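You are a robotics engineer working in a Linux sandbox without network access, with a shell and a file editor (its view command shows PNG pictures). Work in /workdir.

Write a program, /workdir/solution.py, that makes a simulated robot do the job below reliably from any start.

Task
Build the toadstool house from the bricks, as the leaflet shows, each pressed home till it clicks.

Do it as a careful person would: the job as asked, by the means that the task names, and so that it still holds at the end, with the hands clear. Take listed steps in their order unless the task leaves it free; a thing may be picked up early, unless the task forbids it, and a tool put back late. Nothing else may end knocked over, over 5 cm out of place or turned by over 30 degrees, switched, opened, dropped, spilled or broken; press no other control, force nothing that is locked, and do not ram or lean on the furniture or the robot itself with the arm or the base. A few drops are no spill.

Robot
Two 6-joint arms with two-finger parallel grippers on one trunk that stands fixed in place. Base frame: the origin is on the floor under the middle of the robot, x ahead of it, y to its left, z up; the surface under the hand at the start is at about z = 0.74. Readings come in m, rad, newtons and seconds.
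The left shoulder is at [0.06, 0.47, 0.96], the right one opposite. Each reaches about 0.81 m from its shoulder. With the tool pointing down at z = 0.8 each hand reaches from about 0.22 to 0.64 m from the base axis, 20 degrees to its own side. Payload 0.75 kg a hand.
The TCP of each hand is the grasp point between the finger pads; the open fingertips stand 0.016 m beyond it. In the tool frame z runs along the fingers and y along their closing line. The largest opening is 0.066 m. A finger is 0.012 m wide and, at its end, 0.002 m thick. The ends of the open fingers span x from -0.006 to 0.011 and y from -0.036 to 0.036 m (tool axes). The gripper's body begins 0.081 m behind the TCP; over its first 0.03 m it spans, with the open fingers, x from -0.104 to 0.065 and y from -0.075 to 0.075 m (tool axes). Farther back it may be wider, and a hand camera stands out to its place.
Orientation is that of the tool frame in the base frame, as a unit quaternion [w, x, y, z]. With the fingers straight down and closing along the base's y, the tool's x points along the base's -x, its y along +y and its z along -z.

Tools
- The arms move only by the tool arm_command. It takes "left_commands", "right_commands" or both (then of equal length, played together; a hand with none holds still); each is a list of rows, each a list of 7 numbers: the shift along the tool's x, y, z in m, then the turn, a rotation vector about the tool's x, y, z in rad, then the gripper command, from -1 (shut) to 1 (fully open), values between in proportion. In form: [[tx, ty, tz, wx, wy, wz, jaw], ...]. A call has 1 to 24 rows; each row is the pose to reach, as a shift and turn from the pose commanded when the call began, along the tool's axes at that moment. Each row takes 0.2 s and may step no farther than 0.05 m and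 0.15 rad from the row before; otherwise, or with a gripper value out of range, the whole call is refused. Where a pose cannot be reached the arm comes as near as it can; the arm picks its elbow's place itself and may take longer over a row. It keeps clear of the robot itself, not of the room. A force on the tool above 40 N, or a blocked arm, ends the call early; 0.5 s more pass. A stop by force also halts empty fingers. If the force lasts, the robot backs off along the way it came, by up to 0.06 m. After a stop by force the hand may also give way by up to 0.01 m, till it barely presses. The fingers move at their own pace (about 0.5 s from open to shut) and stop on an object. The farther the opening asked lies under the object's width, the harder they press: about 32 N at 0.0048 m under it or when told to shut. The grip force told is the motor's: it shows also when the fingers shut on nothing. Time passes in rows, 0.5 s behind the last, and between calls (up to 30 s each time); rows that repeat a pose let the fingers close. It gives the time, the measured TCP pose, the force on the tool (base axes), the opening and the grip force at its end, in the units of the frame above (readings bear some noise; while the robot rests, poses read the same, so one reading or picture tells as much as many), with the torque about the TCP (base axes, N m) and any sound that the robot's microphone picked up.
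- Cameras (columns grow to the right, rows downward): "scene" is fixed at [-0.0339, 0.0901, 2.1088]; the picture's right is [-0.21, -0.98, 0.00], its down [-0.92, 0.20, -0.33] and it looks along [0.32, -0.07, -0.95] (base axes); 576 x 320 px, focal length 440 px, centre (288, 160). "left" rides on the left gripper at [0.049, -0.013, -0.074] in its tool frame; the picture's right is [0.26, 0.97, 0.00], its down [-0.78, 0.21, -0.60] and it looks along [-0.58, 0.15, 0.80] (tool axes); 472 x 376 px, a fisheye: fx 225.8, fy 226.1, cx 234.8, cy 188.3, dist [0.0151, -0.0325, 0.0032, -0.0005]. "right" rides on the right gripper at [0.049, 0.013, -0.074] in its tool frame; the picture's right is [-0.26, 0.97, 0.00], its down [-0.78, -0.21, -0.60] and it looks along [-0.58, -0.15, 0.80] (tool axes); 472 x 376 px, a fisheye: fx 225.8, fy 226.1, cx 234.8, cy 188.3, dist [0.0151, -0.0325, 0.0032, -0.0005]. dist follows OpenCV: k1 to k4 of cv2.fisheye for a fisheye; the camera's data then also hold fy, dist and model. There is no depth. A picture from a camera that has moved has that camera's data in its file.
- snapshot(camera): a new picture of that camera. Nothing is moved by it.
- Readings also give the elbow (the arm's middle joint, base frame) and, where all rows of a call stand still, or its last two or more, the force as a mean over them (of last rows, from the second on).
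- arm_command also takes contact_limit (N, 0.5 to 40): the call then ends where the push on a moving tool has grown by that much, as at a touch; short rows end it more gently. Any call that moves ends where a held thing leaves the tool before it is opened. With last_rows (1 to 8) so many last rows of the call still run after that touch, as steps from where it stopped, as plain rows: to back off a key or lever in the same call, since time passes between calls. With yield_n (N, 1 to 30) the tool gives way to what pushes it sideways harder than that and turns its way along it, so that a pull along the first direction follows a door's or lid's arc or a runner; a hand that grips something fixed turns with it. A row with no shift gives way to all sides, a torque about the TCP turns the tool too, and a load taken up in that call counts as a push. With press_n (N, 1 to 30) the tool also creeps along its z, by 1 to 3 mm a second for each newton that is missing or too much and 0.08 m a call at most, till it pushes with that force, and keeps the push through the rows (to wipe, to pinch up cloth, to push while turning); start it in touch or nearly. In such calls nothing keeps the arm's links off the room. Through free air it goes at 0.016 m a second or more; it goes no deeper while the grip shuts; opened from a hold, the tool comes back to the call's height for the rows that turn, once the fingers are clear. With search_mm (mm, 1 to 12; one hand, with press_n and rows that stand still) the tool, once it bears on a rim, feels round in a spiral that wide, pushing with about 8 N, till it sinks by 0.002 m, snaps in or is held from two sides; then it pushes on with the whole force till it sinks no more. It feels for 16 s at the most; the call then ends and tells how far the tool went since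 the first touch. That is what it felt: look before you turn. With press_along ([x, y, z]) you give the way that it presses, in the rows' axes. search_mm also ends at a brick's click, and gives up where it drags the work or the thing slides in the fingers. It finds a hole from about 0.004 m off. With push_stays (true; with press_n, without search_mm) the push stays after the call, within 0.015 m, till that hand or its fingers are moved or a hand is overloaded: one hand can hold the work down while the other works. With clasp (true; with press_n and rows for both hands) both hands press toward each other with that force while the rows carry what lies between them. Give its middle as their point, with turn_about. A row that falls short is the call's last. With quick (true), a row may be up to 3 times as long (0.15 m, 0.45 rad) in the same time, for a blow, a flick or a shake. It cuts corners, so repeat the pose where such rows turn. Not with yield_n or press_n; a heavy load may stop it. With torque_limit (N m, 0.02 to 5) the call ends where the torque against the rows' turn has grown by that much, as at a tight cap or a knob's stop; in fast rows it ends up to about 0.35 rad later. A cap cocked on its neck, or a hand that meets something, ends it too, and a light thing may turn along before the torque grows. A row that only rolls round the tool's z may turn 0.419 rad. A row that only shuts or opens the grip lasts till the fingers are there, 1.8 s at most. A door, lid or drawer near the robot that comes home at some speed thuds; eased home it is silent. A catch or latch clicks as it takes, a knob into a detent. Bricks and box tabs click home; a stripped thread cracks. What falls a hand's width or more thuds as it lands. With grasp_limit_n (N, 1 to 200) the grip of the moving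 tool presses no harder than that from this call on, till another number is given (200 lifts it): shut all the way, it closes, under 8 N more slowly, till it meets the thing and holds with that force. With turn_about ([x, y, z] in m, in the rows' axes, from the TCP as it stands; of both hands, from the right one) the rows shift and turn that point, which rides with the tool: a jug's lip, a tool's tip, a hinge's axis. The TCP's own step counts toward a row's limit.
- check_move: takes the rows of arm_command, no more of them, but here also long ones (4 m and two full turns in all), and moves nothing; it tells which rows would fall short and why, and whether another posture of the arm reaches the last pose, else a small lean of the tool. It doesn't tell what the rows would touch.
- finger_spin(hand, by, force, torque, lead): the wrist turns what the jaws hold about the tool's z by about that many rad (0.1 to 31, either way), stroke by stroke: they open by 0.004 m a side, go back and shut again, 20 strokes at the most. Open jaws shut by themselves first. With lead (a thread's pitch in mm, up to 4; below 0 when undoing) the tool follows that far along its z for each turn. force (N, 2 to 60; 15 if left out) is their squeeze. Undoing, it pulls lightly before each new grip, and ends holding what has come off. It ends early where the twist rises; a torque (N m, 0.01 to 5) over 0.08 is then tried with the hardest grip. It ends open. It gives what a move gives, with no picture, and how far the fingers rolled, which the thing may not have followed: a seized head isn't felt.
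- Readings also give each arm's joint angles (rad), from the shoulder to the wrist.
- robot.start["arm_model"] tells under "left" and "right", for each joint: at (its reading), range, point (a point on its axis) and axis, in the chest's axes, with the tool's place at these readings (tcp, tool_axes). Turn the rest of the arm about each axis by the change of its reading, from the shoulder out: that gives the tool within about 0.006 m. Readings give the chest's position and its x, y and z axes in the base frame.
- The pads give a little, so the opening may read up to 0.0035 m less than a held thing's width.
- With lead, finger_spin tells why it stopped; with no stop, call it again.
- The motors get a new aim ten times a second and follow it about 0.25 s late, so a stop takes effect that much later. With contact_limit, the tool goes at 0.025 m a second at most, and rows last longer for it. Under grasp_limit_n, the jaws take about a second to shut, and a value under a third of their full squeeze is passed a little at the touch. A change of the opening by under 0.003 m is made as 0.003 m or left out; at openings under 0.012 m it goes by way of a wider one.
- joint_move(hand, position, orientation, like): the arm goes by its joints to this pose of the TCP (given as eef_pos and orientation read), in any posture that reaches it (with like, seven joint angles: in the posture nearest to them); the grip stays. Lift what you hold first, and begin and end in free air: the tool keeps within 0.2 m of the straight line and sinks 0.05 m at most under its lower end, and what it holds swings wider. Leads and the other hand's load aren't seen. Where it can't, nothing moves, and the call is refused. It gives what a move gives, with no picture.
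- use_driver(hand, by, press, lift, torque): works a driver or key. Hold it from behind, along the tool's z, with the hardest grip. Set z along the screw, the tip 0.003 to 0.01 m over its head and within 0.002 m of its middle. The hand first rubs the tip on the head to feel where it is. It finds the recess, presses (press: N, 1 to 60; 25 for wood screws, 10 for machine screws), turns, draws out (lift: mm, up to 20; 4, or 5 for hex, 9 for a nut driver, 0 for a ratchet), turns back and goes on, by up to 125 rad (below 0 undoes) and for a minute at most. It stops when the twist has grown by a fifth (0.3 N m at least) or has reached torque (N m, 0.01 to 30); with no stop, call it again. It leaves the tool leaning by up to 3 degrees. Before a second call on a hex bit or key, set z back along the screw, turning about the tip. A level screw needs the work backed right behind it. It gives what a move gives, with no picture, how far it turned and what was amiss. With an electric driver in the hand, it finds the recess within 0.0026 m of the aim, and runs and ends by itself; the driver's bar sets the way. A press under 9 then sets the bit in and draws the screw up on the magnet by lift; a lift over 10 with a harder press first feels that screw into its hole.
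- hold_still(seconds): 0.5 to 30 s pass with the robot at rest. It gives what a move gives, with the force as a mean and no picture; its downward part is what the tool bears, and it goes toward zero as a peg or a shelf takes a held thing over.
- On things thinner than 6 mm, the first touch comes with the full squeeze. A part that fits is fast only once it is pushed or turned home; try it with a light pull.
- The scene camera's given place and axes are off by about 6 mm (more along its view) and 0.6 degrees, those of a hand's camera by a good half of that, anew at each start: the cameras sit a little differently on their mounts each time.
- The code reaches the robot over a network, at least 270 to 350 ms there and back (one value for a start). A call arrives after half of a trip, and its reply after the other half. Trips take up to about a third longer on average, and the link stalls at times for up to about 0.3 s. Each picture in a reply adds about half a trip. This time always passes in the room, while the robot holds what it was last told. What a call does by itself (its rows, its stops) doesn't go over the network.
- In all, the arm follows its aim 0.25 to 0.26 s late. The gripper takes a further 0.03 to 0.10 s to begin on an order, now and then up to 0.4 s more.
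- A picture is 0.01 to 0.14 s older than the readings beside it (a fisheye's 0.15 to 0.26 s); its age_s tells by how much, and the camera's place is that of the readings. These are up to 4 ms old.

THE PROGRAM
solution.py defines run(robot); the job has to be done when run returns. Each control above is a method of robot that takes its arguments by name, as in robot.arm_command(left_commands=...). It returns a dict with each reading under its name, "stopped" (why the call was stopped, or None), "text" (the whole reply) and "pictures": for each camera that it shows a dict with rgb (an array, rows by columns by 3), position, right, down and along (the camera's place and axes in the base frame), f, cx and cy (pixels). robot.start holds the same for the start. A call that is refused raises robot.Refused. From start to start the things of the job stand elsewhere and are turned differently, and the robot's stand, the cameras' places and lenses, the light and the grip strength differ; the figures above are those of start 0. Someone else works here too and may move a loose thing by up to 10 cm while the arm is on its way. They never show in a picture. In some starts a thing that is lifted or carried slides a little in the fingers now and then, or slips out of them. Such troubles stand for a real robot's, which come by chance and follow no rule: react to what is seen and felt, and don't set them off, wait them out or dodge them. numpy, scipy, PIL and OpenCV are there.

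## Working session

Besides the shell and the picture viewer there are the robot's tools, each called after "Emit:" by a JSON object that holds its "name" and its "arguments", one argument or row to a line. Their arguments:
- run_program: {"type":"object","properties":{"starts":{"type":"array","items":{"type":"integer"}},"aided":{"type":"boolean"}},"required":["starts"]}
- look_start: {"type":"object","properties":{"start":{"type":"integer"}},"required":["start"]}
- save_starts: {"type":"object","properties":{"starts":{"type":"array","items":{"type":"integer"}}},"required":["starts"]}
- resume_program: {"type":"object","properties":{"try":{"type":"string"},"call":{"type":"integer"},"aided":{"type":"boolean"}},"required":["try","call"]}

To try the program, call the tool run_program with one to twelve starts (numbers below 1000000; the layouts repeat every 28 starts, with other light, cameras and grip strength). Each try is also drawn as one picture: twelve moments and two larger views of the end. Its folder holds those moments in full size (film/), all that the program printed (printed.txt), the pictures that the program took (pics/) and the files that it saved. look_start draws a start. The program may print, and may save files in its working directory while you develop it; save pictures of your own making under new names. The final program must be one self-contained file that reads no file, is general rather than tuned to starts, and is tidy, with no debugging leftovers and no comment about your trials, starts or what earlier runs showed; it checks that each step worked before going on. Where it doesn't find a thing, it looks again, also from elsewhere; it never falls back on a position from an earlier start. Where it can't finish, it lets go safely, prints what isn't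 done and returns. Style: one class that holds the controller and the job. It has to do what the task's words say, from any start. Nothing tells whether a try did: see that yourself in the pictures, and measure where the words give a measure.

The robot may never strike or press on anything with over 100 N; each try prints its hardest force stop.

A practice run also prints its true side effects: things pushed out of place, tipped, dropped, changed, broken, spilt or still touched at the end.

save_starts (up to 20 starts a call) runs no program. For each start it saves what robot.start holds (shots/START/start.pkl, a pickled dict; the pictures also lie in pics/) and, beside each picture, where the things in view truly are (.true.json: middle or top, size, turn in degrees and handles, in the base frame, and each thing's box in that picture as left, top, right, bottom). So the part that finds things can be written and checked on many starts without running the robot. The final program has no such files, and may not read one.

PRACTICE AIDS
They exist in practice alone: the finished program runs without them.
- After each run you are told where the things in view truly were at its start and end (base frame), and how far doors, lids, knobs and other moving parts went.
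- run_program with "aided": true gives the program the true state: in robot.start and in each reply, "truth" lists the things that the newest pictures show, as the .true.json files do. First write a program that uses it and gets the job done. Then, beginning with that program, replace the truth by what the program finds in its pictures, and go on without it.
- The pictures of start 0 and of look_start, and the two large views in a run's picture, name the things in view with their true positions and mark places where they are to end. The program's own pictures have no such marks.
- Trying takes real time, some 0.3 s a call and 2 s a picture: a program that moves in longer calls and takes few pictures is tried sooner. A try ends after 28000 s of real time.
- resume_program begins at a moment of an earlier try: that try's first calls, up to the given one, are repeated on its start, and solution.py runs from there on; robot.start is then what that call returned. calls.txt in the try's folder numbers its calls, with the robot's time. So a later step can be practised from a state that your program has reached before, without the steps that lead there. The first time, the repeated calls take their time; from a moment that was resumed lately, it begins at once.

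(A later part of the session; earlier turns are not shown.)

Emit:
{"name": "run_program", "arguments": {
  "starts": [1,10,15,16,29,32,35,37,40,42,46,49]
}}

```text
start 1: the program ran to its end; ended at 1177 s after 643 calls; force stops 0; side effects: none; picture: runs/031_start1/film.png
truly, at the start (base frame, m): green base plate middle [0.379, -0.073, 0.745], turned -12.0 degrees; white two-by-two brick middle [0.449, -0.164, 0.752], turned -88.0 degrees; white two-by-two brick middle [0.359, -0.245, 0.752], turned 95.0 degrees; yellow two-by-two brick middle [0.62, 0.0, 0.752], turned -127.0 degrees; yellow two-by-two brick middle [0.444, 0.255, 0.752], turned -120.0 degrees; white two-by-six arch brick middle [0.504, -0.349, 0.752], turned -120.0 degrees; red two-by-four brick middle [0.459, 0.318, 0.752], turned 20.0 degrees; red two-by-four brick middle [0.58, -0.25, 0.752], turned 29.0 degrees; white two-by-two brick middle [0.525, -0.121, 0.752], turned -172.0 degrees; red two-by-two brick middle [0.484, 0.043, 0.752], turned -113.0 degrees; red two-by-two sloped brick middle [0.409, 0.092, 0.752], turned -48.0 degrees; red two-by-two sloped brick middle [0.349, -0.337, 0.752], turned -132.0 degrees; red two-by-two brick middle [0.285, 0.183, 0.752], turned 176.0 degrees; red two-by-two sloped brick middle [0.411, -0.246, 0.752], turned -78.0 degrees; white two-by-two sloped brick middle [0.541, 0.201, 0.752], turned -4.0 degrees; red two-by-four building plate middle [0.351, 0.325, 0.745], turned -105.0 degrees
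truly, at the end (base frame, m): green base plate middle [0.374, -0.08, 0.745], turned -9.0 degrees; white two-by-two brick middle [0.344, -0.059, 0.758], turned 81.0 degrees; white two-by-two brick middle [0.36, -0.062, 0.835], turned -99.0 degrees; yellow two-by-two brick middle [0.344, -0.059, 0.777], turned -9.0 degrees; yellow two-by-two brick middle [0.408, -0.069, 0.777], turned 81.0 degrees; white two-by-six arch brick middle [0.376, -0.064, 0.796], turned 171.0 degrees; red two-by-four brick middle [0.408, -0.069, 0.816], turned 171.0 degrees; red two-by-four brick middle [0.344, -0.059, 0.816], turned 171.0 degrees; white two-by-two brick middle [0.408, -0.069, 0.758], turned 171.0 degrees; red two-by-two brick middle [0.392, -0.067, 0.835], turned 171.0 degrees; red two-by-two sloped brick middle [0.344, -0.059, 0.854], turned 171.0 degrees; red two-by-two sloped brick middle [0.423, -0.071, 0.835], turned -9.0 degrees; red two-by-two brick middle [0.376, -0.064, 0.854], turned 81.0 degrees; red two-by-two sloped brick middle [0.329, -0.057, 0.835], turned 171.0 degrees; white two-by-two sloped brick middle [0.408, -0.069, 0.854], turned -9.0 degrees; red two-by-four building plate middle [0.376, -0.064, 0.867], turned -9.0 degrees
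The house is built.

start 10: the program ran to its end; ended at 1220 s after 707 calls; force stops 0; side effects: none; picture: runs/031_start10/film.png
truly, at the start (base frame, m): green base plate middle [0.397, 0.103, 0.745], turned 3.0 degrees; white two-by-two brick middle [0.646, -0.212, 0.752], turned 168.0 degrees; white two-by-two brick middle [0.344, -0.332, 0.752], turned 134.0 degrees; yellow two-by-two brick middle [0.27, -0.061, 0.752], turned 42.0 degrees; yellow two-by-two brick middle [0.343, 0.197, 0.752], turned -40.0 degrees; white two-by-six arch brick middle [0.36, -0.065, 0.752], turned 26.0 degrees; red two-by-four brick middle [0.448, -0.123, 0.752], turned -101.0 degrees; red two-by-four brick middle [0.531, -0.006, 0.752], turned 152.0 degrees; white two-by-two brick middle [0.323, -0.135, 0.752], turned 177.0 degrees; red two-by-two brick middle [0.536, 0.173, 0.752], turned 21.0 degrees; red two-by-two sloped brick middle [0.409, 0.311, 0.752], turned 44.0 degrees; red two-by-two sloped brick middle [0.286, -0.202, 0.752], turned 175.0 degrees; red two-by-two brick middle [0.452, 0.194, 0.752], turned -143.0 degrees; red two-by-two sloped brick middle [0.466, -0.244, 0.752], turned -33.0 degrees; white two-by-two sloped brick middle [0.407, 0.42, 0.752], turned -165.0 degrees; red two-by-four building plate middle [0.505, 0.277, 0.745], turned 163.0 degrees
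truly, at the end (base frame, m): green base plate middle [0.387, 0.117, 0.745], turned 3.0 degrees; white two-by-two brick middle [0.355, 0.1, 0.758], turned 3.0 degrees; yellow two-by-two brick middle [0.355, 0.1, 0.777], turned -87.0 degrees; yellow two-by-two brick middle [0.419, 0.103, 0.777], turned 3.0 degrees; white two-by-six arch brick middle [0.387, 0.101, 0.796], turned -177.0 degrees; red two-by-four brick middle [0.355, 0.1, 0.816], turned -177.0 degrees; red two-by-four brick middle [0.419, 0.103, 0.816], turned -177.0 degrees; white two-by-two brick middle [0.419, 0.103, 0.758], turned -87.0 degrees; red two-by-two brick middle [0.387, 0.101, 0.854], turned -87.0 degrees; red two-by-two sloped brick middle [0.435, 0.104, 0.835], turned 3.0 degrees; red two-by-two sloped brick middle [0.339, 0.099, 0.835], turned -177.0 degrees; red two-by-two brick middle [0.371, 0.1, 0.835], turned 3.0 degrees; red two-by-two sloped brick middle [0.419, 0.103, 0.854], turned 3.0 degrees; white two-by-two sloped brick middle [0.355, 0.1, 0.854], turned -177.0 degrees; red two-by-four building plate middle [0.387, 0.101, 0.867], turned 3.0 degrees; orange round brick middle [0.433, 0.151, 0.758], turned 3.0 degrees
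With 4 of 17 bricks built in: the brick has shifted in the fingers
With 10 of 17 bricks built in: the brick has shifted in the fingers
With 16 of 17 bricks built in: the brick has shifted in the fingers
The house is built.

start 15: the program ran to its end; ended at 1279 s after 743 calls; force stops 0; side effects: none; picture: runs/031_start15/film.png
truly, at the start (base frame, m): green base plate middle [0.494, 0.017, 0.745], turned -143.0 degrees; white two-by-two brick middle [0.458, -0.365, 0.752], turned -174.0 degrees; white two-by-two brick middle [0.537, -0.186, 0.752], turned 55.0 degrees; yellow two-by-two brick middle [0.433, -0.098, 0.752], turned -44.0 degrees; yellow two-by-two brick middle [0.492, 0.251, 0.752], turned 77.0 degrees; white two-by-six arch brick middle [0.365, -0.182, 0.752], turned 81.0 degrees; red two-by-four brick middle [0.321, 0.081, 0.752], turned 55.0 degrees; red two-by-four brick middle [0.295, -0.296, 0.752], turned 87.0 degrees; white two-by-two brick middle [0.597, -0.246, 0.752], turned -34.0 degrees; red two-by-two brick middle [0.539, 0.359, 0.752], turned -101.0 degrees; red two-by-two sloped brick middle [0.324, 0.324, 0.752], turned -124.0 degrees; red two-by-two sloped brick middle [0.566, -0.125, 0.752], turned 84.0 degrees; red two-by-two brick middle [0.31, -0.061, 0.752], turned -16.0 degrees; red two-by-two sloped brick middle [0.29, -0.141, 0.752], turned 11.0 degrees; white two-by-two sloped brick middle [0.474, 0.467, 0.752], turned 115.0 degrees; red two-by-four building plate middle [0.446, 0.166, 0.745], turned -24.0 degrees
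truly, at the end (base frame, m): green base plate middle [0.433, 0.129, 0.745], turned -131.0 degrees; white two-by-two brick middle [0.455, 0.131, 0.835], turned -41.0 degrees; white two-by-two brick middle [0.466, 0.143, 0.758], turned 139.0 degrees; yellow two-by-two brick middle [0.424, 0.094, 0.777], turned -131.0 degrees; yellow two-by-two brick middle [0.466, 0.143, 0.777], turned 139.0 degrees; white two-by-six arch brick middle [0.445, 0.119, 0.797], turned -131.0 degrees; red two-by-four brick middle [0.466, 0.143, 0.816], turned -131.0 degrees; red two-by-four brick middle [0.424, 0.094, 0.816], turned 49.0 degrees; white two-by-two brick middle [0.424, 0.094, 0.758], turned 49.0 degrees; red two-by-two brick middle [0.445, 0.119, 0.854], turned 139.0 degrees; red two-by-two sloped brick middle [0.476, 0.155, 0.835], turned 49.0 degrees; red two-by-two sloped brick middle [0.466, 0.143, 0.854], turned 49.0 degrees; red two-by-two brick middle [0.434, 0.107, 0.835], turned -41.0 degrees; red two-by-two sloped brick middle [0.414, 0.082, 0.835], turned -131.0 degrees; white two-by-two sloped brick middle [0.424, 0.095, 0.854], turned -131.0 degrees; red two-by-four building plate middle [0.445, 0.119, 0.867], turned -131.0 degrees
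The house is built.

start 16: the program ran to its end; ended at 1408 s after 784 calls; force stops 1, the hardest at 40 N; side effects: none; picture: runs/031_start16/film.png
truly, at the start (base frame, m): green base plate middle [0.321, -0.119, 0.745], turned -150.0 degrees; white two-by-two brick middle [0.517, 0.005, 0.752], turned 138.0 degrees; white two-by-two brick middle [0.457, -0.309, 0.752], turned 129.0 degrees; yellow two-by-two brick middle [0.419, -0.387, 0.752], turned -39.0 degrees; yellow two-by-two brick middle [0.526, 0.114, 0.752], turned 133.0 degrees; white two-by-six arch brick middle [0.398, 0.056, 0.752], turned 71.0 degrees; red two-by-four brick middle [0.43, 0.397, 0.752], turned -115.0 degrees; red two-by-four brick middle [0.452, -0.164, 0.752], turned -4.0 degrees; white two-by-two brick middle [0.526, -0.136, 0.752], turned 120.0 degrees; red two-by-two brick middle [0.419, 0.296, 0.752], turned 35.0 degrees; red two-by-two sloped brick middle [0.491, 0.216, 0.752], turned 135.0 degrees; red two-by-two sloped brick middle [0.322, -0.381, 0.752], turned -142.0 degrees; red two-by-two brick middle [0.35, 0.223, 0.752], turned -38.0 degrees; red two-by-two sloped brick middle [0.467, -0.066, 0.752], turned -77.0 degrees; white two-by-two sloped brick middle [0.271, 0.129, 0.752], turned -104.0 degrees; red two-by-four building plate middle [0.272, 0.328, 0.745], turned 166.0 degrees
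truly, at the end (base frame, m): green base plate middle [0.388, 0.071, 0.745], turned -153.0 degrees; white two-by-two brick middle [0.423, 0.071, 0.758], turned -153.0 degrees; white two-by-two brick middle [0.41, 0.064, 0.835], turned -153.0 degrees; yellow two-by-two brick middle [0.367, 0.042, 0.777], turned -153.0 degrees; yellow two-by-two brick middle [0.424, 0.071, 0.777], turned -63.0 degrees; white two-by-six arch brick middle [0.395, 0.057, 0.797], turned 27.0 degrees; red two-by-four brick middle [0.424, 0.071, 0.816], turned -153.0 degrees; red two-by-four brick middle [0.367, 0.042, 0.816], turned 27.0 degrees; white two-by-two brick middle [0.367, 0.042, 0.758], turned 27.0 degrees; red two-by-two brick middle [0.395, 0.057, 0.854], turned -63.0 degrees; red two-by-two sloped brick middle [0.438, 0.079, 0.835], turned 27.0 degrees; red two-by-two sloped brick middle [0.353, 0.035, 0.835], turned -153.0 degrees; red two-by-two brick middle [0.381, 0.049, 0.835], turned -153.0 degrees; red two-by-two sloped brick middle [0.424, 0.071, 0.854], turned 27.0 degrees; white two-by-two sloped brick middle [0.367, 0.042, 0.854], turned -153.0 degrees; red two-by-four building plate middle [0.395, 0.057, 0.867], turned 27.0 degrees
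With 0 of 17 bricks built in: the brick doesn't get down to the table
With 10 of 17 bricks built in: the right arm was stopped: stopped in row 1 (right hand): the force on the tool passed its limit at 40 N (the readings are from after the stop); the commanded pose is now the measured one
With 10 of 17 bricks built in: the brick doesn't get down to the table
With 10 of 17 bricks built in: the brick doesn't get down to the table
With 10 of 17 bricks built in: the brick has shifted in the fingers
The house is built.

start 29: the program ran to its end; ended at 1200 s after 638 calls; force stops 0; side effects: none; picture: runs/031_start29/film.png
truly, at the start (base frame, m): green base plate middle [0.379, -0.072, 0.745], turned -12.0 degrees; white two-by-two brick middle [0.449, -0.164, 0.752], turned -88.0 degrees; white two-by-two brick middle [0.359, -0.245, 0.752], turned 95.0 degrees; yellow two-by-two brick middle [0.62, 0.0, 0.752], turned -127.0 degrees; yellow two-by-two brick middle [0.443, 0.255, 0.752], turned -120.0 degrees; white two-by-six arch brick middle [0.504, -0.349, 0.752], turned -120.0 degrees; red two-by-four brick middle [0.459, 0.319, 0.752], turned 20.0 degrees; red two-by-four brick middle [0.58, -0.25, 0.752], turned 29.0 degrees; white two-by-two brick middle [0.525, -0.12, 0.752], turned -172.0 degrees; red two-by-two brick middle [0.484, 0.043, 0.752], turned -113.0 degrees; red two-by-two sloped brick middle [0.409, 0.092, 0.752], turned -48.0 degrees; red two-by-two sloped brick middle [0.349, -0.337, 0.752], turned -132.0 degrees; red two-by-two brick middle [0.285, 0.183, 0.752], turned 176.0 degrees; red two-by-two sloped brick middle [0.411, -0.245, 0.752], turned -78.0 degrees; white two-by-two sloped brick middle [0.541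, 0.201, 0.752], turned -4.0 degrees; red two-by-four building plate middle [0.351, 0.325, 0.745], turned -105.0 degrees
truly, at the end (base frame, m): green base plate middle [0.395, -0.122, 0.745], turned -13.0 degrees; white two-by-two brick middle [0.383, -0.104, 0.835], turned 77.0 degrees; white two-by-two brick middle [0.43, -0.114, 0.758], turned 77.0 degrees; yellow two-by-two brick middle [0.368, -0.1, 0.777], turned -103.0 degrees; yellow two-by-two brick middle [0.43, -0.114, 0.777], turned 167.0 degrees; white two-by-six arch brick middle [0.399, -0.107, 0.797], turned 167.0 degrees; red two-by-four brick middle [0.43, -0.114, 0.816], turned 167.0 degrees; red two-by-four brick middle [0.368, -0.1, 0.816], turned 167.0 degrees; white two-by-two brick middle [0.368, -0.1, 0.758], turned -13.0 degrees; red two-by-two brick middle [0.415, -0.111, 0.835], turned 77.0 degrees; red two-by-two sloped brick middle [0.368, -0.1, 0.854], turned 167.0 degrees; red two-by-two sloped brick middle [0.446, -0.118, 0.835], turned -13.0 degrees; red two-by-two brick middle [0.399, -0.107, 0.854], turned 168.0 degrees; red two-by-two sloped brick middle [0.352, -0.097, 0.835], turned 167.0 degrees; white two-by-two sloped brick middle [0.43, -0.114, 0.854], turned -13.0 degrees; red two-by-four building plate middle [0.399, -0.107, 0.867], turned 168.0 degrees
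The house is built.

start 32: the program ran to its end; ended at 1213 s after 700 calls; force stops 0; side effects: none; picture: runs/031_start32/film.png
truly, at the start (base frame, m): green base plate middle [0.529, 0.091, 0.745], turned -85.0 degrees; white two-by-two brick middle [0.383, 0.013, 0.752], turned -136.0 degrees; white two-by-two brick middle [0.623, 0.094, 0.752], turned -107.0 degrees; yellow two-by-two brick middle [0.329, 0.11, 0.752], turned -173.0 degrees; yellow two-by-two brick middle [0.533, 0.318, 0.752], turned 142.0 degrees; white two-by-six arch brick middle [0.554, -0.047, 0.752], turned 15.0 degrees; red two-by-four brick middle [0.513, 0.557, 0.752], turned 90.0 degrees; red two-by-four brick middle [0.421, 0.121, 0.752], turned 128.0 degrees; white two-by-two brick middle [0.391, -0.099, 0.752], turned 16.0 degrees; red two-by-two brick middle [0.345, 0.329, 0.752], turned -30.0 degrees; red two-by-two sloped brick middle [0.499, 0.475, 0.752], turned -18.0 degrees; red two-by-two sloped brick middle [0.445, -0.144, 0.752], turned 105.0 degrees; red two-by-two brick middle [0.445, 0.318, 0.752], turned 105.0 degrees; red two-by-two sloped brick middle [0.378, -0.159, 0.752], turned 105.0 degrees; white two-by-two sloped brick middle [0.51, 0.419, 0.752], turned 114.0 degrees; red two-by-four building plate middle [0.488, 0.242, 0.745], turned -50.0 degrees
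truly, at the end (base frame, m): green base plate middle [0.408, 0.148, 0.745], turned -106.0 degrees; white two-by-two brick middle [0.432, 0.174, 0.758], turned -16.0 degrees; white two-by-two brick middle [0.415, 0.113, 0.758], turned 164.0 degrees; yellow two-by-two brick middle [0.415, 0.113, 0.777], turned 74.0 degrees; white two-by-six arch brick middle [0.423, 0.144, 0.797], turned 74.0 degrees; red two-by-four brick middle [0.415, 0.113, 0.816], turned -106.0 degrees; red two-by-four brick middle [0.432, 0.174, 0.816], turned -106.0 degrees; white two-by-two brick middle [0.428, 0.159, 0.835], turned 164.0 degrees; red two-by-two brick middle [0.423, 0.144, 0.854], turned -106.0 degrees; red two-by-two sloped brick middle [0.436, 0.19, 0.835], turned 74.0 degrees; red two-by-two sloped brick middle [0.432, 0.174, 0.854], turned 74.0 degrees; red two-by-two brick middle [0.419, 0.128, 0.835], turned -16.0 degrees; red two-by-two sloped brick middle [0.41, 0.097, 0.835], turned -106.0 degrees; white two-by-two sloped brick middle [0.415, 0.113, 0.854], turned -106.0 degrees; red two-by-four building plate middle [0.423, 0.144, 0.867], turned -106.0 degrees; orange round brick middle [0.39, 0.203, 0.758], turned -106.0 degrees
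With 12 of 17 bricks built in: the brick has shifted in the fingers
The house is built.

start 35: the program ran to its end; ended at 1105 s after 622 calls; force stops 1, the hardest at 40 N; side effects: none; picture: runs/031_start35/film.png
truly, at the start (base frame, m): green base plate middle [0.463, 0.066, 0.745], turned -90.0 degrees; white two-by-two brick middle [0.35, 0.072, 0.752], turned -69.0 degrees; white two-by-two brick middle [0.643, -0.13, 0.752], turned -122.0 degrees; yellow two-by-two brick middle [0.307, -0.024, 0.752], turned -67.0 degrees; yellow two-by-two brick middle [0.568, 0.049, 0.752], turned 140.0 degrees; white two-by-six arch brick middle [0.375, -0.132, 0.752], turned 102.0 degrees; red two-by-four brick middle [0.504, 0.235, 0.752], turned 64.0 degrees; red two-by-four brick middle [0.584, 0.166, 0.752], turned 103.0 degrees; white two-by-two brick middle [0.464, -0.326, 0.752], turned -8.0 degrees; red two-by-two brick middle [0.451, 0.319, 0.752], turned -11.0 degrees; red two-by-two sloped brick middle [0.352, 0.14, 0.752], turned 62.0 degrees; red two-by-two sloped brick middle [0.507, -0.176, 0.752], turned -168.0 degrees; red two-by-two brick middle [0.333, 0.319, 0.752], turned -47.0 degrees; red two-by-two sloped brick middle [0.616, -0.03, 0.752], turned 177.0 degrees; white two-by-two sloped brick middle [0.416, 0.174, 0.752], turned -30.0 degrees; red two-by-four building plate middle [0.6, 0.269, 0.745], turned 170.0 degrees
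truly, at the end (base frame, m): green base plate middle [0.451, 0.13, 0.745], turned -108.0 degrees; white two-by-two brick middle [0.477, 0.155, 0.758], turned 72.0 degrees; white two-by-two brick middle [0.456, 0.095, 0.758], turned 162.0 degrees; yellow two-by-two brick middle [0.477, 0.155, 0.777], turned 72.0 degrees; yellow two-by-two brick middle [0.456, 0.095, 0.777], turned 71.0 degrees; white two-by-six arch brick middle [0.466, 0.125, 0.796], turned 72.0 degrees; red two-by-four brick middle [0.477, 0.155, 0.816], turned -108.0 degrees; red two-by-four brick middle [0.456, 0.095, 0.816], turned 71.0 degrees; red two-by-two brick middle [0.461, 0.11, 0.835], turned -109.0 degrees; red two-by-two sloped brick middle [0.482, 0.171, 0.835], turned 71.0 degrees; red two-by-two sloped brick middle [0.477, 0.155, 0.854], turned 71.0 degrees; red two-by-two brick middle [0.467, 0.125, 0.854], turned -109.0 degrees; red two-by-two sloped brick middle [0.451, 0.079, 0.835], turned -109.0 degrees; white two-by-two sloped brick middle [0.456, 0.095, 0.854], turned -108.0 degrees; red two-by-four building plate middle [0.467, 0.125, 0.867], turned 71.0 degrees; orange round brick middle [0.436, 0.186, 0.758], turned 72.0 degrees
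With 0 of 17 bricks built in: the left arm was stopped: stopped in row 1 (left hand): the force on the tool passed its limit at 40 N (the readings are from after the stop); the commanded pose is now the measured one
With 12 of 17 bricks built in: the fingers don't get round the brick
The house is built.

start 37: the program ran to its end; ended at 1211 s after 700 calls; force stops 0; side effects: none; picture: runs/031_start37/film.png
truly, at the start (base frame, m): green base plate middle [0.443, 0.045, 0.745], turned -165.0 degrees; white two-by-two brick middle [0.326, 0.06, 0.752], turned 118.0 degrees; white two-by-two brick middle [0.599, -0.308, 0.752], turned -34.0 degrees; yellow two-by-two brick middle [0.584, -0.092, 0.752], turned 38.0 degrees; yellow two-by-two brick middle [0.517, 0.221, 0.752], turned 85.0 degrees; white two-by-six arch brick middle [0.482, -0.315, 0.752], turned 101.0 degrees; red two-by-four brick middle [0.446, 0.292, 0.752], turned -66.0 degrees; red two-by-four brick middle [0.429, -0.186, 0.752], turned 160.0 degrees; white two-by-two brick middle [0.515, -0.117, 0.752], turned -178.0 degrees; red two-by-two brick middle [0.573, 0.135, 0.752], turned 145.0 degrees; red two-by-two sloped brick middle [0.372, 0.152, 0.752], turned -111.0 degrees; red two-by-two sloped brick middle [0.449, -0.103, 0.752], turned 138.0 degrees; red two-by-two brick middle [0.425, 0.367, 0.752], turned 154.0 degrees; red two-by-two sloped brick middle [0.318, -0.113, 0.752], turned -40.0 degrees; white two-by-two sloped brick middle [0.302, 0.142, 0.752], turned 109.0 degrees; red two-by-four building plate middle [0.547, 0.346, 0.745], turned 170.0 degrees
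truly, at the end (base frame, m): green base plate middle [0.428, 0.078, 0.745], turned -178.0 degrees; white two-by-two brick middle [0.46, 0.063, 0.758], turned 2.0 degrees; yellow two-by-two brick middle [0.396, 0.061, 0.777], turned -89.0 degrees; yellow two-by-two brick middle [0.46, 0.063, 0.777], turned 92.0 degrees; white two-by-six arch brick middle [0.428, 0.062, 0.797], turned 2.0 degrees; red two-by-four brick middle [0.46, 0.063, 0.816], turned 2.0 degrees; red two-by-four brick middle [0.396, 0.062, 0.816], turned -178.0 degrees; white two-by-two brick middle [0.396, 0.061, 0.758], turned 92.0 degrees; red two-by-two brick middle [0.428, 0.063, 0.854], turned 2.0 degrees; red two-by-two sloped brick middle [0.476, 0.064, 0.835], turned 2.0 degrees; red two-by-two sloped brick middle [0.46, 0.064, 0.854], turned 2.0 degrees; red two-by-two brick middle [0.412, 0.062, 0.835], turned 2.0 degrees; red two-by-two sloped brick middle [0.38, 0.061, 0.835], turned -178.0 degrees; white two-by-two sloped brick middle [0.396, 0.062, 0.854], turned -178.0 degrees; red two-by-four building plate middle [0.428, 0.063, 0.867], turned 2.0 degrees; orange round brick middle [0.475, 0.111, 0.758], turned -178.0 degrees
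The house is built.

start 40: the program ran to its end; ended at 1238 s after 681 calls; force stops 0; side effects: none; picture: runs/031_start40/film.png
truly, at the start (base frame, m): green base plate middle [0.584, 0.091, 0.745], turned -85.0 degrees; white two-by-two brick middle [0.473, 0.034, 0.752], turned 58.0 degrees; white two-by-two brick middle [0.341, -0.194, 0.752], turned -160.0 degrees; yellow two-by-two brick middle [0.589, -0.037, 0.752], turned 145.0 degrees; yellow two-by-two brick middle [0.416, 0.1, 0.752], turned 14.0 degrees; white two-by-six arch brick middle [0.618, -0.233, 0.752], turned -169.0 degrees; red two-by-four brick middle [0.486, -0.059, 0.752], turned -82.0 degrees; red two-by-four brick middle [0.372, -0.091, 0.752], turned 26.0 degrees; white two-by-two brick middle [0.58, -0.399, 0.752], turned -59.0 degrees; red two-by-two brick middle [0.584, 0.198, 0.752], turned 54.0 degrees; red two-by-two sloped brick middle [0.501, 0.435, 0.752], turned 87.0 degrees; red two-by-two sloped brick middle [0.424, -0.341, 0.752], turned 54.0 degrees; red two-by-two brick middle [0.502, 0.239, 0.752], turned 58.0 degrees; red two-by-two sloped brick middle [0.498, -0.253, 0.752], turned -119.0 degrees; white two-by-two sloped brick middle [0.371, 0.297, 0.752], turned -179.0 degrees; red two-by-four building plate middle [0.572, 0.338, 0.745], turned 124.0 degrees
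truly, at the end (base frame, m): green base plate middle [0.426, 0.161, 0.745], turned -128.0 degrees; white two-by-two brick middle [0.458, 0.176, 0.758], turned -38.0 degrees; white two-by-two brick middle [0.418, 0.126, 0.758], turned 141.0 degrees; yellow two-by-two brick middle [0.418, 0.126, 0.777], turned 141.0 degrees; yellow two-by-two brick middle [0.458, 0.176, 0.777], turned 141.0 degrees; white two-by-six arch brick middle [0.438, 0.151, 0.797], turned -129.0 degrees; red two-by-four brick middle [0.418, 0.126, 0.816], turned -129.0 degrees; red two-by-four brick middle [0.458, 0.176, 0.816], turned -129.0 degrees; white two-by-two brick middle [0.448, 0.163, 0.835], turned 51.0 degrees; red two-by-two brick middle [0.438, 0.151, 0.854], turned -39.0 degrees; red two-by-two sloped brick middle [0.458, 0.176, 0.854], turned 52.0 degrees; red two-by-two brick middle [0.428, 0.138, 0.835], turned -129.0 degrees; red two-by-two sloped brick middle [0.408, 0.113, 0.835], turned -129.0 degrees; white two-by-two sloped brick middle [0.418, 0.126, 0.854], turned -129.0 degrees; red two-by-four building plate middle [0.438, 0.151, 0.867], turned 51.0 degrees; orange round brick middle [0.43, 0.218, 0.758], turned -39.0 degrees
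The house is built.

start 42: the program ran to its end; ended at 1150 s after 659 calls; force stops 2, the hardest at 40 N; side effects: none; picture: runs/031_start42/film.png
truly, at the start (base frame, m): green base plate middle [0.446, 0.037, 0.745], turned -90.0 degrees; white two-by-two brick middle [0.549, -0.184, 0.752], turned -143.0 degrees; white two-by-two brick middle [0.564, 0.063, 0.752], turned 107.0 degrees; yellow two-by-two brick middle [0.327, -0.361, 0.752], turned -76.0 degrees; yellow two-by-two brick middle [0.541, 0.228, 0.752], turned -78.0 degrees; white two-by-six arch brick middle [0.58, -0.273, 0.752], turned 139.0 degrees; red two-by-four brick middle [0.295, 0.345, 0.752], turned -74.0 degrees; red two-by-four brick middle [0.462, -0.335, 0.752], turned 49.0 degrees; white two-by-two brick middle [0.398, -0.087, 0.752], turned 174.0 degrees; red two-by-two brick middle [0.561, 0.001, 0.752], turned 35.0 degrees; red two-by-two sloped brick middle [0.399, 0.17, 0.752], turned 9.0 degrees; red two-by-two sloped brick middle [0.353, 0.046, 0.752], turned 107.0 degrees; red two-by-two brick middle [0.471, 0.393, 0.752], turned -130.0 degrees; red two-by-two sloped brick middle [0.327, 0.12, 0.752], turned 60.0 degrees; white two-by-two sloped brick middle [0.362, 0.312, 0.752], turned 101.0 degrees; red two-by-four building plate middle [0.439, 0.245, 0.745], turned 87.0 degrees
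truly, at the end (base frame, m): green base plate middle [0.449, 0.127, 0.745], turned -112.0 degrees; white two-by-two brick middle [0.47, 0.136, 0.835], turned -22.0 degrees; white two-by-two brick middle [0.476, 0.151, 0.758], turned -112.0 degrees; yellow two-by-two brick middle [0.452, 0.092, 0.777], turned -112.0 degrees; yellow two-by-two brick middle [0.476, 0.151, 0.777], turned -22.0 degrees; white two-by-six arch brick middle [0.464, 0.121, 0.796], turned -112.0 degrees; red two-by-four brick middle [0.476, 0.151, 0.816], turned 68.0 degrees; red two-by-four brick middle [0.452, 0.092, 0.816], turned 68.0 degrees; white two-by-two brick middle [0.452, 0.092, 0.758], turned 68.0 degrees; red two-by-two brick middle [0.464, 0.121, 0.854], turned -22.0 degrees; red two-by-two sloped brick middle [0.476, 0.151, 0.854], turned 68.0 degrees; red two-by-two sloped brick middle [0.482, 0.166, 0.835], turned 68.0 degrees; red two-by-two brick middle [0.458, 0.107, 0.835], turned 158.0 degrees; red two-by-two sloped brick middle [0.446, 0.077, 0.835], turned -112.0 degrees; white two-by-two sloped brick middle [0.452, 0.092, 0.854], turned -112.0 degrees; red two-by-four building plate middle [0.464, 0.121, 0.867], turned 68.0 degrees
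While pressing: the left arm was stopped: stopped in row 3 (left hand): the force on the tool passed its limit at 40 N (the readings are from after the stop); the commanded pose is now the measured one
The house is built.

start 46: the program ran to its end; ended at 1325 s after 689 calls; force stops 0; side effects: none; picture: runs/031_start46/film.png
truly, at the start (base frame, m): green base plate middle [0.629, -0.137, 0.745], turned -86.0 degrees; white two-by-two brick middle [0.469, 0.195, 0.752], turned -88.0 degrees; white two-by-two brick middle [0.532, 0.013, 0.752], turned 134.0 degrees; yellow two-by-two brick middle [0.36, 0.1, 0.752], turned 13.0 degrees; yellow two-by-two brick middle [0.477, 0.29, 0.752], turned 112.0 degrees; white two-by-six arch brick middle [0.446, -0.124, 0.752], turned 76.0 degrees; red two-by-four brick middle [0.416, 0.026, 0.752], turned -55.0 degrees; red two-by-four brick middle [0.601, 0.024, 0.752], turned -98.0 degrees; white two-by-two brick middle [0.434, -0.228, 0.752], turned 19.0 degrees; red two-by-two brick middle [0.561, 0.229, 0.752], turned 162.0 degrees; red two-by-two sloped brick middle [0.537, 0.147, 0.752], turned 100.0 degrees; red two-by-two sloped brick middle [0.374, -0.128, 0.752], turned 142.0 degrees; red two-by-two brick middle [0.41, 0.473, 0.752], turned -63.0 degrees; red two-by-two sloped brick middle [0.53, -0.064, 0.752], turned 73.0 degrees; white two-by-two sloped brick middle [0.655, 0.296, 0.752], turned 30.0 degrees; red two-by-four building plate middle [0.63, 0.134, 0.745], turned 92.0 degrees
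truly, at the end (base frame, m): green base plate middle [0.473, -0.163, 0.745], turned -54.0 degrees; yellow two-by-two brick middle [0.467, -0.128, 0.777], turned 126.0 degrees; white two-by-six arch brick middle [0.486, -0.153, 0.796], turned -54.0 degrees; red two-by-four brick middle [0.467, -0.128, 0.816], turned -54.0 degrees; white two-by-two brick middle [0.467, -0.127, 0.758], turned 126.0 degrees; red two-by-two sloped brick middle [0.467, -0.128, 0.854], turned 126.0 degrees; red two-by-two sloped brick middle [0.458, -0.115, 0.835], turned 126.0 degrees; red two-by-two sloped brick middle [0.514, -0.192, 0.835], turned -54.0 degrees; white two-by-two sloped brick middle [0.505, -0.179, 0.854], turned -54.0 degrees; red two-by-four building plate middle [0.486, -0.153, 0.867], turned -54.0 degrees; orange round brick middle [0.419, -0.143, 0.758], turned -144.0 degrees; blue round brick middle [0.475, -0.22, 0.758], turned 126.0 degrees
The house is built.

start 49: the program ran to its end; ended at 1229 s after 640 calls; force stops 0; side effects: none; picture: runs/031_start49/film.png
truly, at the start (base frame, m): green base plate middle [0.624, 0.112, 0.745], turned -138.0 degrees; white two-by-two brick middle [0.377, -0.023, 0.752], turned 91.0 degrees; white two-by-two brick middle [0.437, -0.185, 0.752], turned 10.0 degrees; yellow two-by-two brick middle [0.358, -0.19, 0.752], turned 84.0 degrees; yellow two-by-two brick middle [0.414, 0.06, 0.752], turned -42.0 degrees; white two-by-six arch brick middle [0.596, -0.182, 0.752], turned 7.0 degrees; red two-by-four brick middle [0.472, -0.021, 0.752], turned -143.0 degrees; red two-by-four brick middle [0.567, -0.043, 0.752], turned 41.0 degrees; white two-by-two brick middle [0.377,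 -0.081, 0.752], turned -89.0 degrees; red two-by-two brick middle [0.519, 0.245, 0.752], turned 55.0 degrees; red two-by-two sloped brick middle [0.511, 0.31, 0.752], turned -136.0 degrees; red two-by-two sloped brick middle [0.394, -0.261, 0.752], turned -63.0 degrees; red two-by-two brick middle [0.382, 0.131, 0.752], turned 140.0 degrees; red two-by-two sloped brick middle [0.332, -0.286, 0.752], turned -10.0 degrees; white two-by-two sloped brick middle [0.331, 0.286, 0.752], turned -101.0 degrees; red two-by-four building plate middle [0.492, 0.435, 0.745], turned 51.0 degrees
truly, at the end (base frame, m): green base plate middle [0.51, 0.226, 0.745], turned -104.0 degrees; white two-by-two brick middle [0.533, 0.253, 0.758], turned -104.0 degrees; white two-by-two brick middle [0.529, 0.238, 0.835], turned 166.0 degrees; yellow two-by-two brick middle [0.517, 0.191, 0.777], turned -14.0 degrees; yellow two-by-two brick middle [0.533, 0.253, 0.777], turned 76.0 degrees; white two-by-six arch brick middle [0.525, 0.222, 0.796], turned 76.0 degrees; red two-by-four brick middle [0.533, 0.253, 0.816], turned 76.0 degrees; red two-by-four brick middle [0.517, 0.191, 0.816], turned 76.0 degrees; white two-by-two brick middle [0.517, 0.191, 0.758], turned 166.0 degrees; red two-by-two brick middle [0.521, 0.207, 0.835], turned -14.0 degrees; red two-by-two sloped brick middle [0.537, 0.269, 0.835], turned 76.0 degrees; red two-by-two sloped brick middle [0.513, 0.176, 0.835], turned -104.0 degrees; red two-by-two brick middle [0.525, 0.222, 0.854], turned 76.0 degrees; red two-by-two sloped brick middle [0.533, 0.253, 0.854], turned 76.0 degrees; white two-by-two sloped brick middle [0.517, 0.191, 0.854], turned -104.0 degrees; red two-by-four building plate middle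 [0.525, 0.222, 0.867], turned -104.0 degrees
With 0 of 17 bricks built in: the brick has shifted in the fingers
The house is built.
```

```bash
cd /workdir && export OMP_NUM_THREADS=1 OPENBLAS_NUM_THREADS=1 && cp -r src bak/src_031 && for d in runs/031_*; do echo "== $d"; grep -E "MISHAP|\*\*.*(stopped|pop|thud)|LIFTED|AGAIN|THUMB|CLIPPED|FINAL" $d/trace.txt | cut -c1-170; done; python dev/tries.py none 031 | tail -8
```

```text
== runs/031_start1
60| LIFTED
71| THUMB white 2x2 [ 2.1  2.1 23.4] 0.79 0.0201
640| FINAL 17 
== runs/031_start10
254| MISHAP the brick has shifted in the fingers 
472| MISHAP the brick has shifted in the fingers 
628| LIFTED
639| THUMB red flat [ 2.1  2.1 10.6] 0.79 0.0201
676| MISHAP the brick has shifted in the fingers 
704| FINAL 17 
== runs/031_start15
319| ** joint_move None pop, click
343| CLIPPED time_s: 593.5
355| THUMB red 2x4 [ 2.1 -2.1 23.4] -0.79 0.0201
372| THUMB red 2x4 [11.   0.  23.4] 0.0 0.0135
386| THUMB red 2x4 [-5.   0.  23.4] 0.0 0.0135
740| FINAL 17 
== runs/031_start16
50| MISHAP the brick doesn't get down to the table 
484| ** arm_command stopped in row 1 (right hand): the force on the tool passed its limit at 40 N (the readings are from after the stop); the commanded pose is now the me
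485| MISHAP the right arm was stopped: stopped in row 1 (right hand): the force on the tool passed its limit at 40 N (the readings are from after the stop); the commanded
496| MISHAP the brick doesn't get down to the table 
512| MISHAP the brick doesn't get down to the table 
540| MISHAP the brick has shifted in the fingers 
595| THUMB red slope [-5.   0.  23.4] 0.0 0.0135
781| FINAL 17 
== runs/031_start29
635| FINAL 17 
== runs/031_start32
285| LIFTED
295| THUMB white arch [ 2.1 -2.1 23.4] -0.79 0.0201
327| THUMB red 2x4 [ 2.1 -2.1 23.4] -0.79 0.0201
341| THUMB red 2x4 [11.   0.  23.4] 0.0 0.0135
355| THUMB red 2x4 [-5.   0.  23.4] 0.0 0.0135
542| MISHAP the brick has shifted in the fingers 
697| FINAL 17 
== runs/031_start35
45| ** arm_command stopped in row 1 (left hand): the force on the tool passed its limit at 40 N (the readings are from after the stop); the commanded pose is now the meas
46| MISHAP the left arm was stopped: stopped in row 1 (left hand): the force on the tool passed its limit at 40 N (the readings are from after the stop); the commanded po
145| LIFTED
158| THUMB white 2x2 [ 2.1  2.1 23.4] 0.79 0.0201
465| MISHAP the fingers don't get round the brick 
619| FINAL 17 
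== runs/031_start37
257| CLIPPED time_s: 466.5
299| CLIPPED time_s: 543.6
502| CLIPPED time_s: 871.5
697| FINAL 17 
== runs/031_start40
129| LIFTED
140| THUMB white 2x2 [ 2.1  2.1 23.4] 0.79 0.0201
276| LIFTED
287| THUMB red 2x4 [ 2.1 -2.1 23.4] -0.79 0.0201
303| THUMB red 2x4 [11.   0.  23.4] 0.0 0.0135
321| THUMB red 2x4 [-5.   0.  23.4] 0.0 0.0135
613| THUMB red flat [ 2.1 -2.1 10.6] -0.79 0.0201
678| FINAL 17 
== runs/031_start42
192| ** joint_move stopped (left hand): the force on the tool passed its limit at 40 N (the readings are from after the stop); the commanded pose is now the measured one 
479| ** arm_command stopped in row 3 (left hand): the force on the tool passed its limit at 40 N (the readings are from after the stop); the commanded pose is now the mea
656| FINAL 17 
== runs/031_start46
686| FINAL 17 
== runs/031_start49
76| MISHAP the brick has shifted in the fingers 
637| FINAL 17 
[(0.3, 57, 47), (0.5, 85, 76), (0.7, 59, 45), (0.9, 25, 18), (1.2, 21, 8), (1.6, 4, 0), (9, 0, 0)]
first try ok 0.78 settles [ 0 11 48 42 31 27 22 18 17  9  9 17] stops 2 thumbs 16 thumb clicks 10
```

View /workdir/runs/031_start16/film.png

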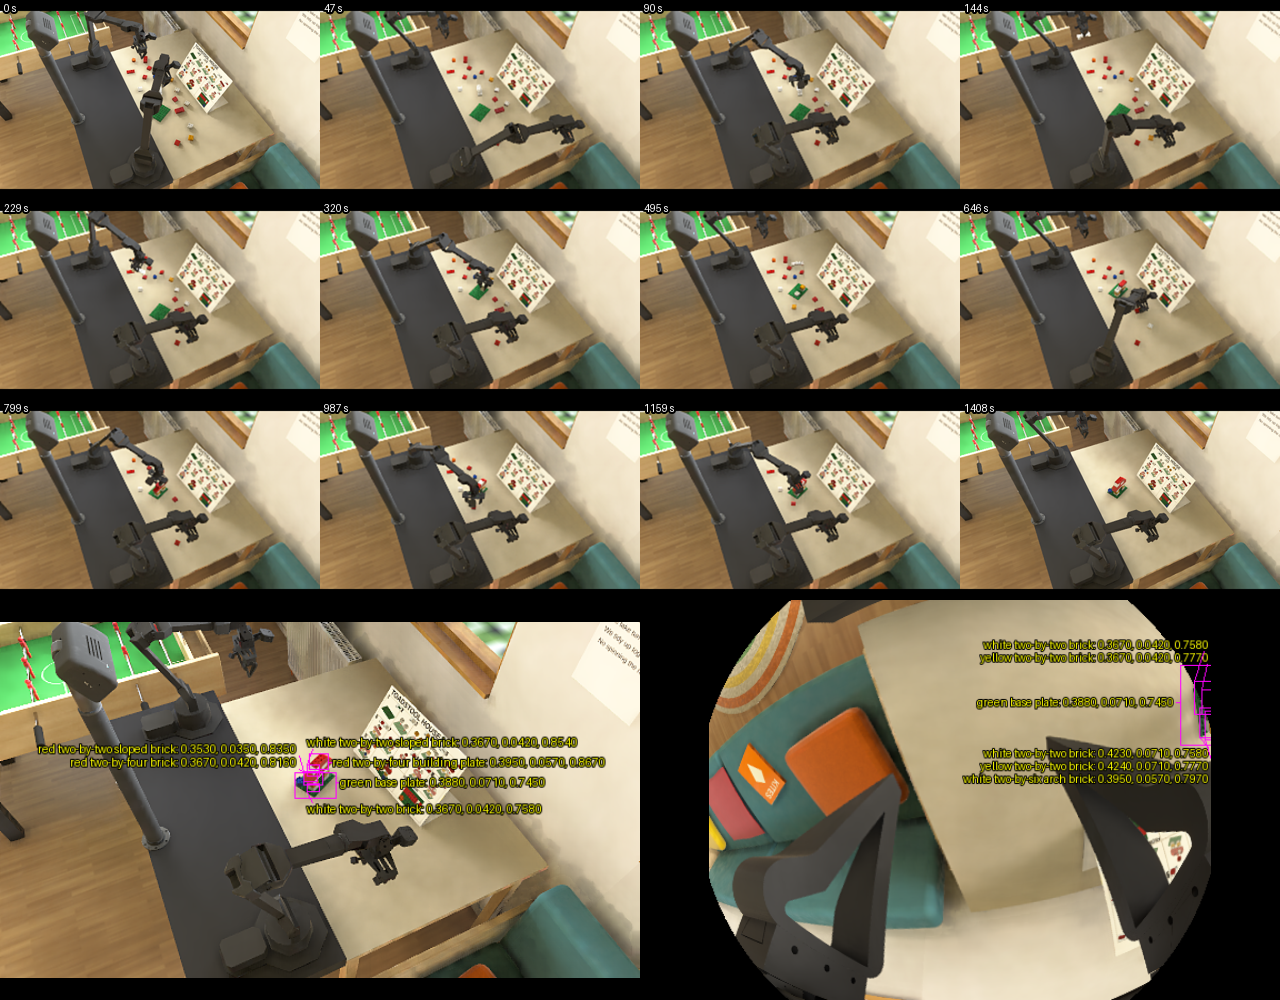

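```bash
cd /workdir && cat dev/tr.sh; W=170 dev/tr.sh 031_start16 36 62 'settle'; echo; W=170 dev/tr.sh 031_start16 470 545 'settle|fuse'
```

```text
#!/bin/sh
# tr.sh run from to [exclude]
awk -F'|' -v a=$2 -v b=$3 '$1>=a && $1<=b' /workdir/runs/$1/trace.txt | grep -v "${4:-fuse\|settle\|examine\| pick }" | sed 's/stopped in row.*measured one/STOP/; s/arm_command //; s/  */ /g; s/\[ /[/g; s/\. / /g; s/\.\]/]/g' | cut -c1-${W:-150}
36| fuse red 2x2 [2.5 -1.2 -2.6 0.7 -0.6 1.8] chi 2.1 match 0.64 col 1.00 n 173
36| fuse red 2x4 [1 -0.2 -0.9 -0.3 0 -0.6] chi 1.1 match 0.62 col 1.00 n 292
36| examine red [355 218.9] [('2x2', 190, 0.69, 1.0), ('slope', 145, 0.59, 0.99)]
36| fuse red 2x2 [-0 -0 -2.3 0.1 -0.1 -0 ] chi 0.4 match 0.69 col 1.00 n 173
36| examine orange [344.4 428.6] [('round', 179, 0.73, 0.98)]
36| fuse orange round [-0 0 -0.5 -0.1 0.1 0 ] chi 0.0 match 0.73 col 0.98 n 125
38| fuse orange round [1.5 0.9 -2 -0.1 -0.6 0.3] chi 0.2 match 0.56 col 0.91 n 126
38| examine red [275 327] [('flat', 264, 0.71, 1.0), ('2x4', 189, 0.44, 1.0), ('2x2', 125, 0.4, 0.85), ('slope', 67, 0.4, 0.87)]
38| fuse red flat [-0 -0 -2.9 -0.1 -0 -0 ] chi 1.0 match 0.71 col 1.00 n 278
38| MAP [('rflat', [277, 326]), ('oround', [345, 430]), ('r2x2', [356, 220]), ('r2x4', [437, 396]), ('r2x2', [426, 293]), ('wslope', [620, 60]), ('y2x2', [532, 110]), ('r
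40| SITE left [323.7 -118.8 740 ] [0 0 28.7] [400 60 740] [-0 -0 -154.7] 14.5 False
40| BRING white arch [403.5 52.9] left 0.0 0.0 [276 148] 0.47
42| examine white [403.5 52.9] [('arch', 275, 0.58, 0.9), ('2x2', 117, 0.49, 0.63), ('slope', 89, 0.45, 0.62)]
42| fuse white arch [0 0 0.5 0.4 -0.7 -0 ] chi 0.8 match 0.58 col 0.90 n 369
42| fuse yellow 2x2 [2.9 -0.7 -1.1 0.4 -0.2 0.6] chi 1.1 match 0.78 col 1.00 n 137
42| untracked green base [324 -119.2] match 0.36 col 1.00 n 1173
42| examine green [324 -119.2] [('base', 245, 0.36, 1.0)]
42| forget green base
42| examine green [330.6 -108.1] [('base', 242, 0.36, 1.0)]
42| examine white [281.3 124.4] [('slope', 107, 0.7, 0.66), ('2x2', 48, 0.37, 0.59)]
42| fuse white slope [-0 0 -0.5 0.5 -0.5 -0 ] chi 0.2 match 0.70 col 0.66 n 106
44| pick arch 0.048 [0.1 0.7 -0.5 -0.1 -0.1 -0.2]
44| pick arch 0.048 [0.1 0.7 -0.5 -0.1 -0.1 -0.2]
45| gripped 30.4
49| put [3.6 -5.3 12.6 -1.2 -0.8 -0.6]
50| put [4 -5.8 12.5 -1.4 -1 -0.5]
50| MISHAP the brick doesn't get down to the table 
56| examine green [322.8 -120.3] [('base', 1030, 0.79, 1.0)]
56| fuse green base [-0 -0 0.6 -0.7 -0.4 -0 ] chi 1.0 match 0.79 col 1.00 n 1141
62| fuse white 2x2 [-0.6 -0.7 -1.7 -0.1 -0.9 0.1] chi 0.6 match 0.87 col 0.91 n 156
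62| fuse red 2x4 [-0.2 0.5 -3.4 -0.5 0.1 0.2] chi 2.4 match 0.79 col 1.00 n 284

473| fuse green base [-1.4 0.5 -0.1 0 -0 0.3] chi 0.2 match 0.80 col 0.96 n 1216
473| seat [0 -0 -0 0 0 0] match 0.91 col 1.00 n 126
473| STEP 11 red slope 857.9 clicks 10 
473| BRING red slope [467.9 -74.6] right 0.0 0.0 [300 -68] 0.68
476| examine red [467.9 -74.6] [('slope', 172, 0.8, 1.0), ('2x2', 135, 0.52, 0.95), ('2x4', 9, 0.29, 0.51), ('flat', -50, 0.14, 0.6)]
476| fuse red slope [0 0 -0.3 -0.2 0.2 -0 ] chi 0.1 match 0.80 col 1.00 n 131
478| pick slope 0.048 [-0.1 -0.1 -1 -0.2 0.2 0.2]
478| pick slope 0.048 [-0.1 -0.1 -1 -0.2 0.2 0.2]
479| gripped 30.599999999999998
483| put [-0.8 -0.5 0.9 0.1 -0.1 0.2]
484| ** STOP None
485| MISHAP the right arm was stopped: STOP 
487| BRING red slope [314 -385.7] right 0.0 0.0 [300 -68] 0.75
489| examine red [314 -385.7] [('slope', 167, 0.79, 1.0), ('2x2', 121, 0.51, 1.0), ('2x4', 2, 0.2, 0.67), ('flat', -7, 0.15, 0.66)]
489| fuse red slope [0 0 -1.2 -0.4 0.1 0 ] chi 0.6 match 0.79 col 1.00 n 121
489| examine orange [373.9 -584 ] [('round', 6, 0.49, 0.05)]
491| pick slope 0.048 [0.5 0.2 0.6 -0.2 -0.1 0 ]
491| pick slope 0.048 [0.5 0.2 0.6 -0.2 -0.1 0 ]
492| gripped 30.4
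495| put [6.9 9.1 23.8 2.2 -1.6 0.1]
496| put [7 10 23.8 2.4 -1.5 0.1]
496| MISHAP the brick doesn't get down to the table 
500| put [-0 0.5 1 0.3 -0.1 -0.1]
503| BRING red slope [300 -163.5] right 0.0 0.0 [300 -68] 0.64
505| fuse red slope [1.1 0.4 -0.1 -0.5 0.7 0.1] chi 0.1 match 0.79 col 1.00 n 123
505| examine red [306.4 -60.5] [('slope', 131, 0.69, 1.0), ('2x2', 86, 0.4, 0.86)]
507| pick slope 0.048 [0.1 -0.1 -0 0.1 0.1 0.2]
507| pick slope 0.048 [0.1 -0.1 -0 0.1 0.1 0.2]
508| gripped 30.4
511| put [6.3 9.1 23 2.4 -1.5 0.2]
512| put [6.3 9.4 22.9 2.5 -1.6 -0 ]
512| MISHAP the brick doesn't get down to the table 
516| put [-0.8 -1.1 0.1 0 0 0 ]
519| BRING red slope [299.2 -165.1] right 0.0 0.0 [300 -68] 0.64
521| fuse red slope [-0.4 -1.4 -0.3 -0.7 0.2 0.2] chi 0.1 match 0.81 col 1.00 n 121
521| examine red [311.5 -49 ] [('slope', 140, 0.83, 0.98), ('2x2', 86, 0.4, 0.84)]
523| pick slope 0.048 [-0.1 0.3 0.2 0.1 -0 0.1]
523| pick slope 0.048 [-0.1 0.3 0.2 0.1 -0 0.1]
524| gripped 30.4
527| put [0.7 1.7 4.3 0.3 -0.2 0.2]
534| fuse red slope [-1.1 -3.7 -1.3 -0.4 0.4 1.2] chi 0.9 match 0.69 col 0.80 n 133
534| examine red [312.2 -36.5] [('slope', 161, 0.74, 1.0), ('2x2', 106, 0.45, 1.0)]
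534| fuse red slope [0 0 -0.3 -0.3 0.1 0 ] chi 0.1 match 0.74 col 1.00 n 121
534| examine white [186.9 -242.2] [('slope', 43, 0.35, 0.61), ('2x2', 24, 0.27, 0.64)]
536| pick slope 0.048 [-0.5 -0.4 -5 0.1 0.4 0.2]
537| pick slope 0.048 [-1.7 -0.3 -5.2 0.2 0.8 0.1]
539| gripped 30.8
540| MISHAP the brick has shifted in the fingers 
545| put [0.3 1.1 0.2 -0.1 0.1 0.1]
```

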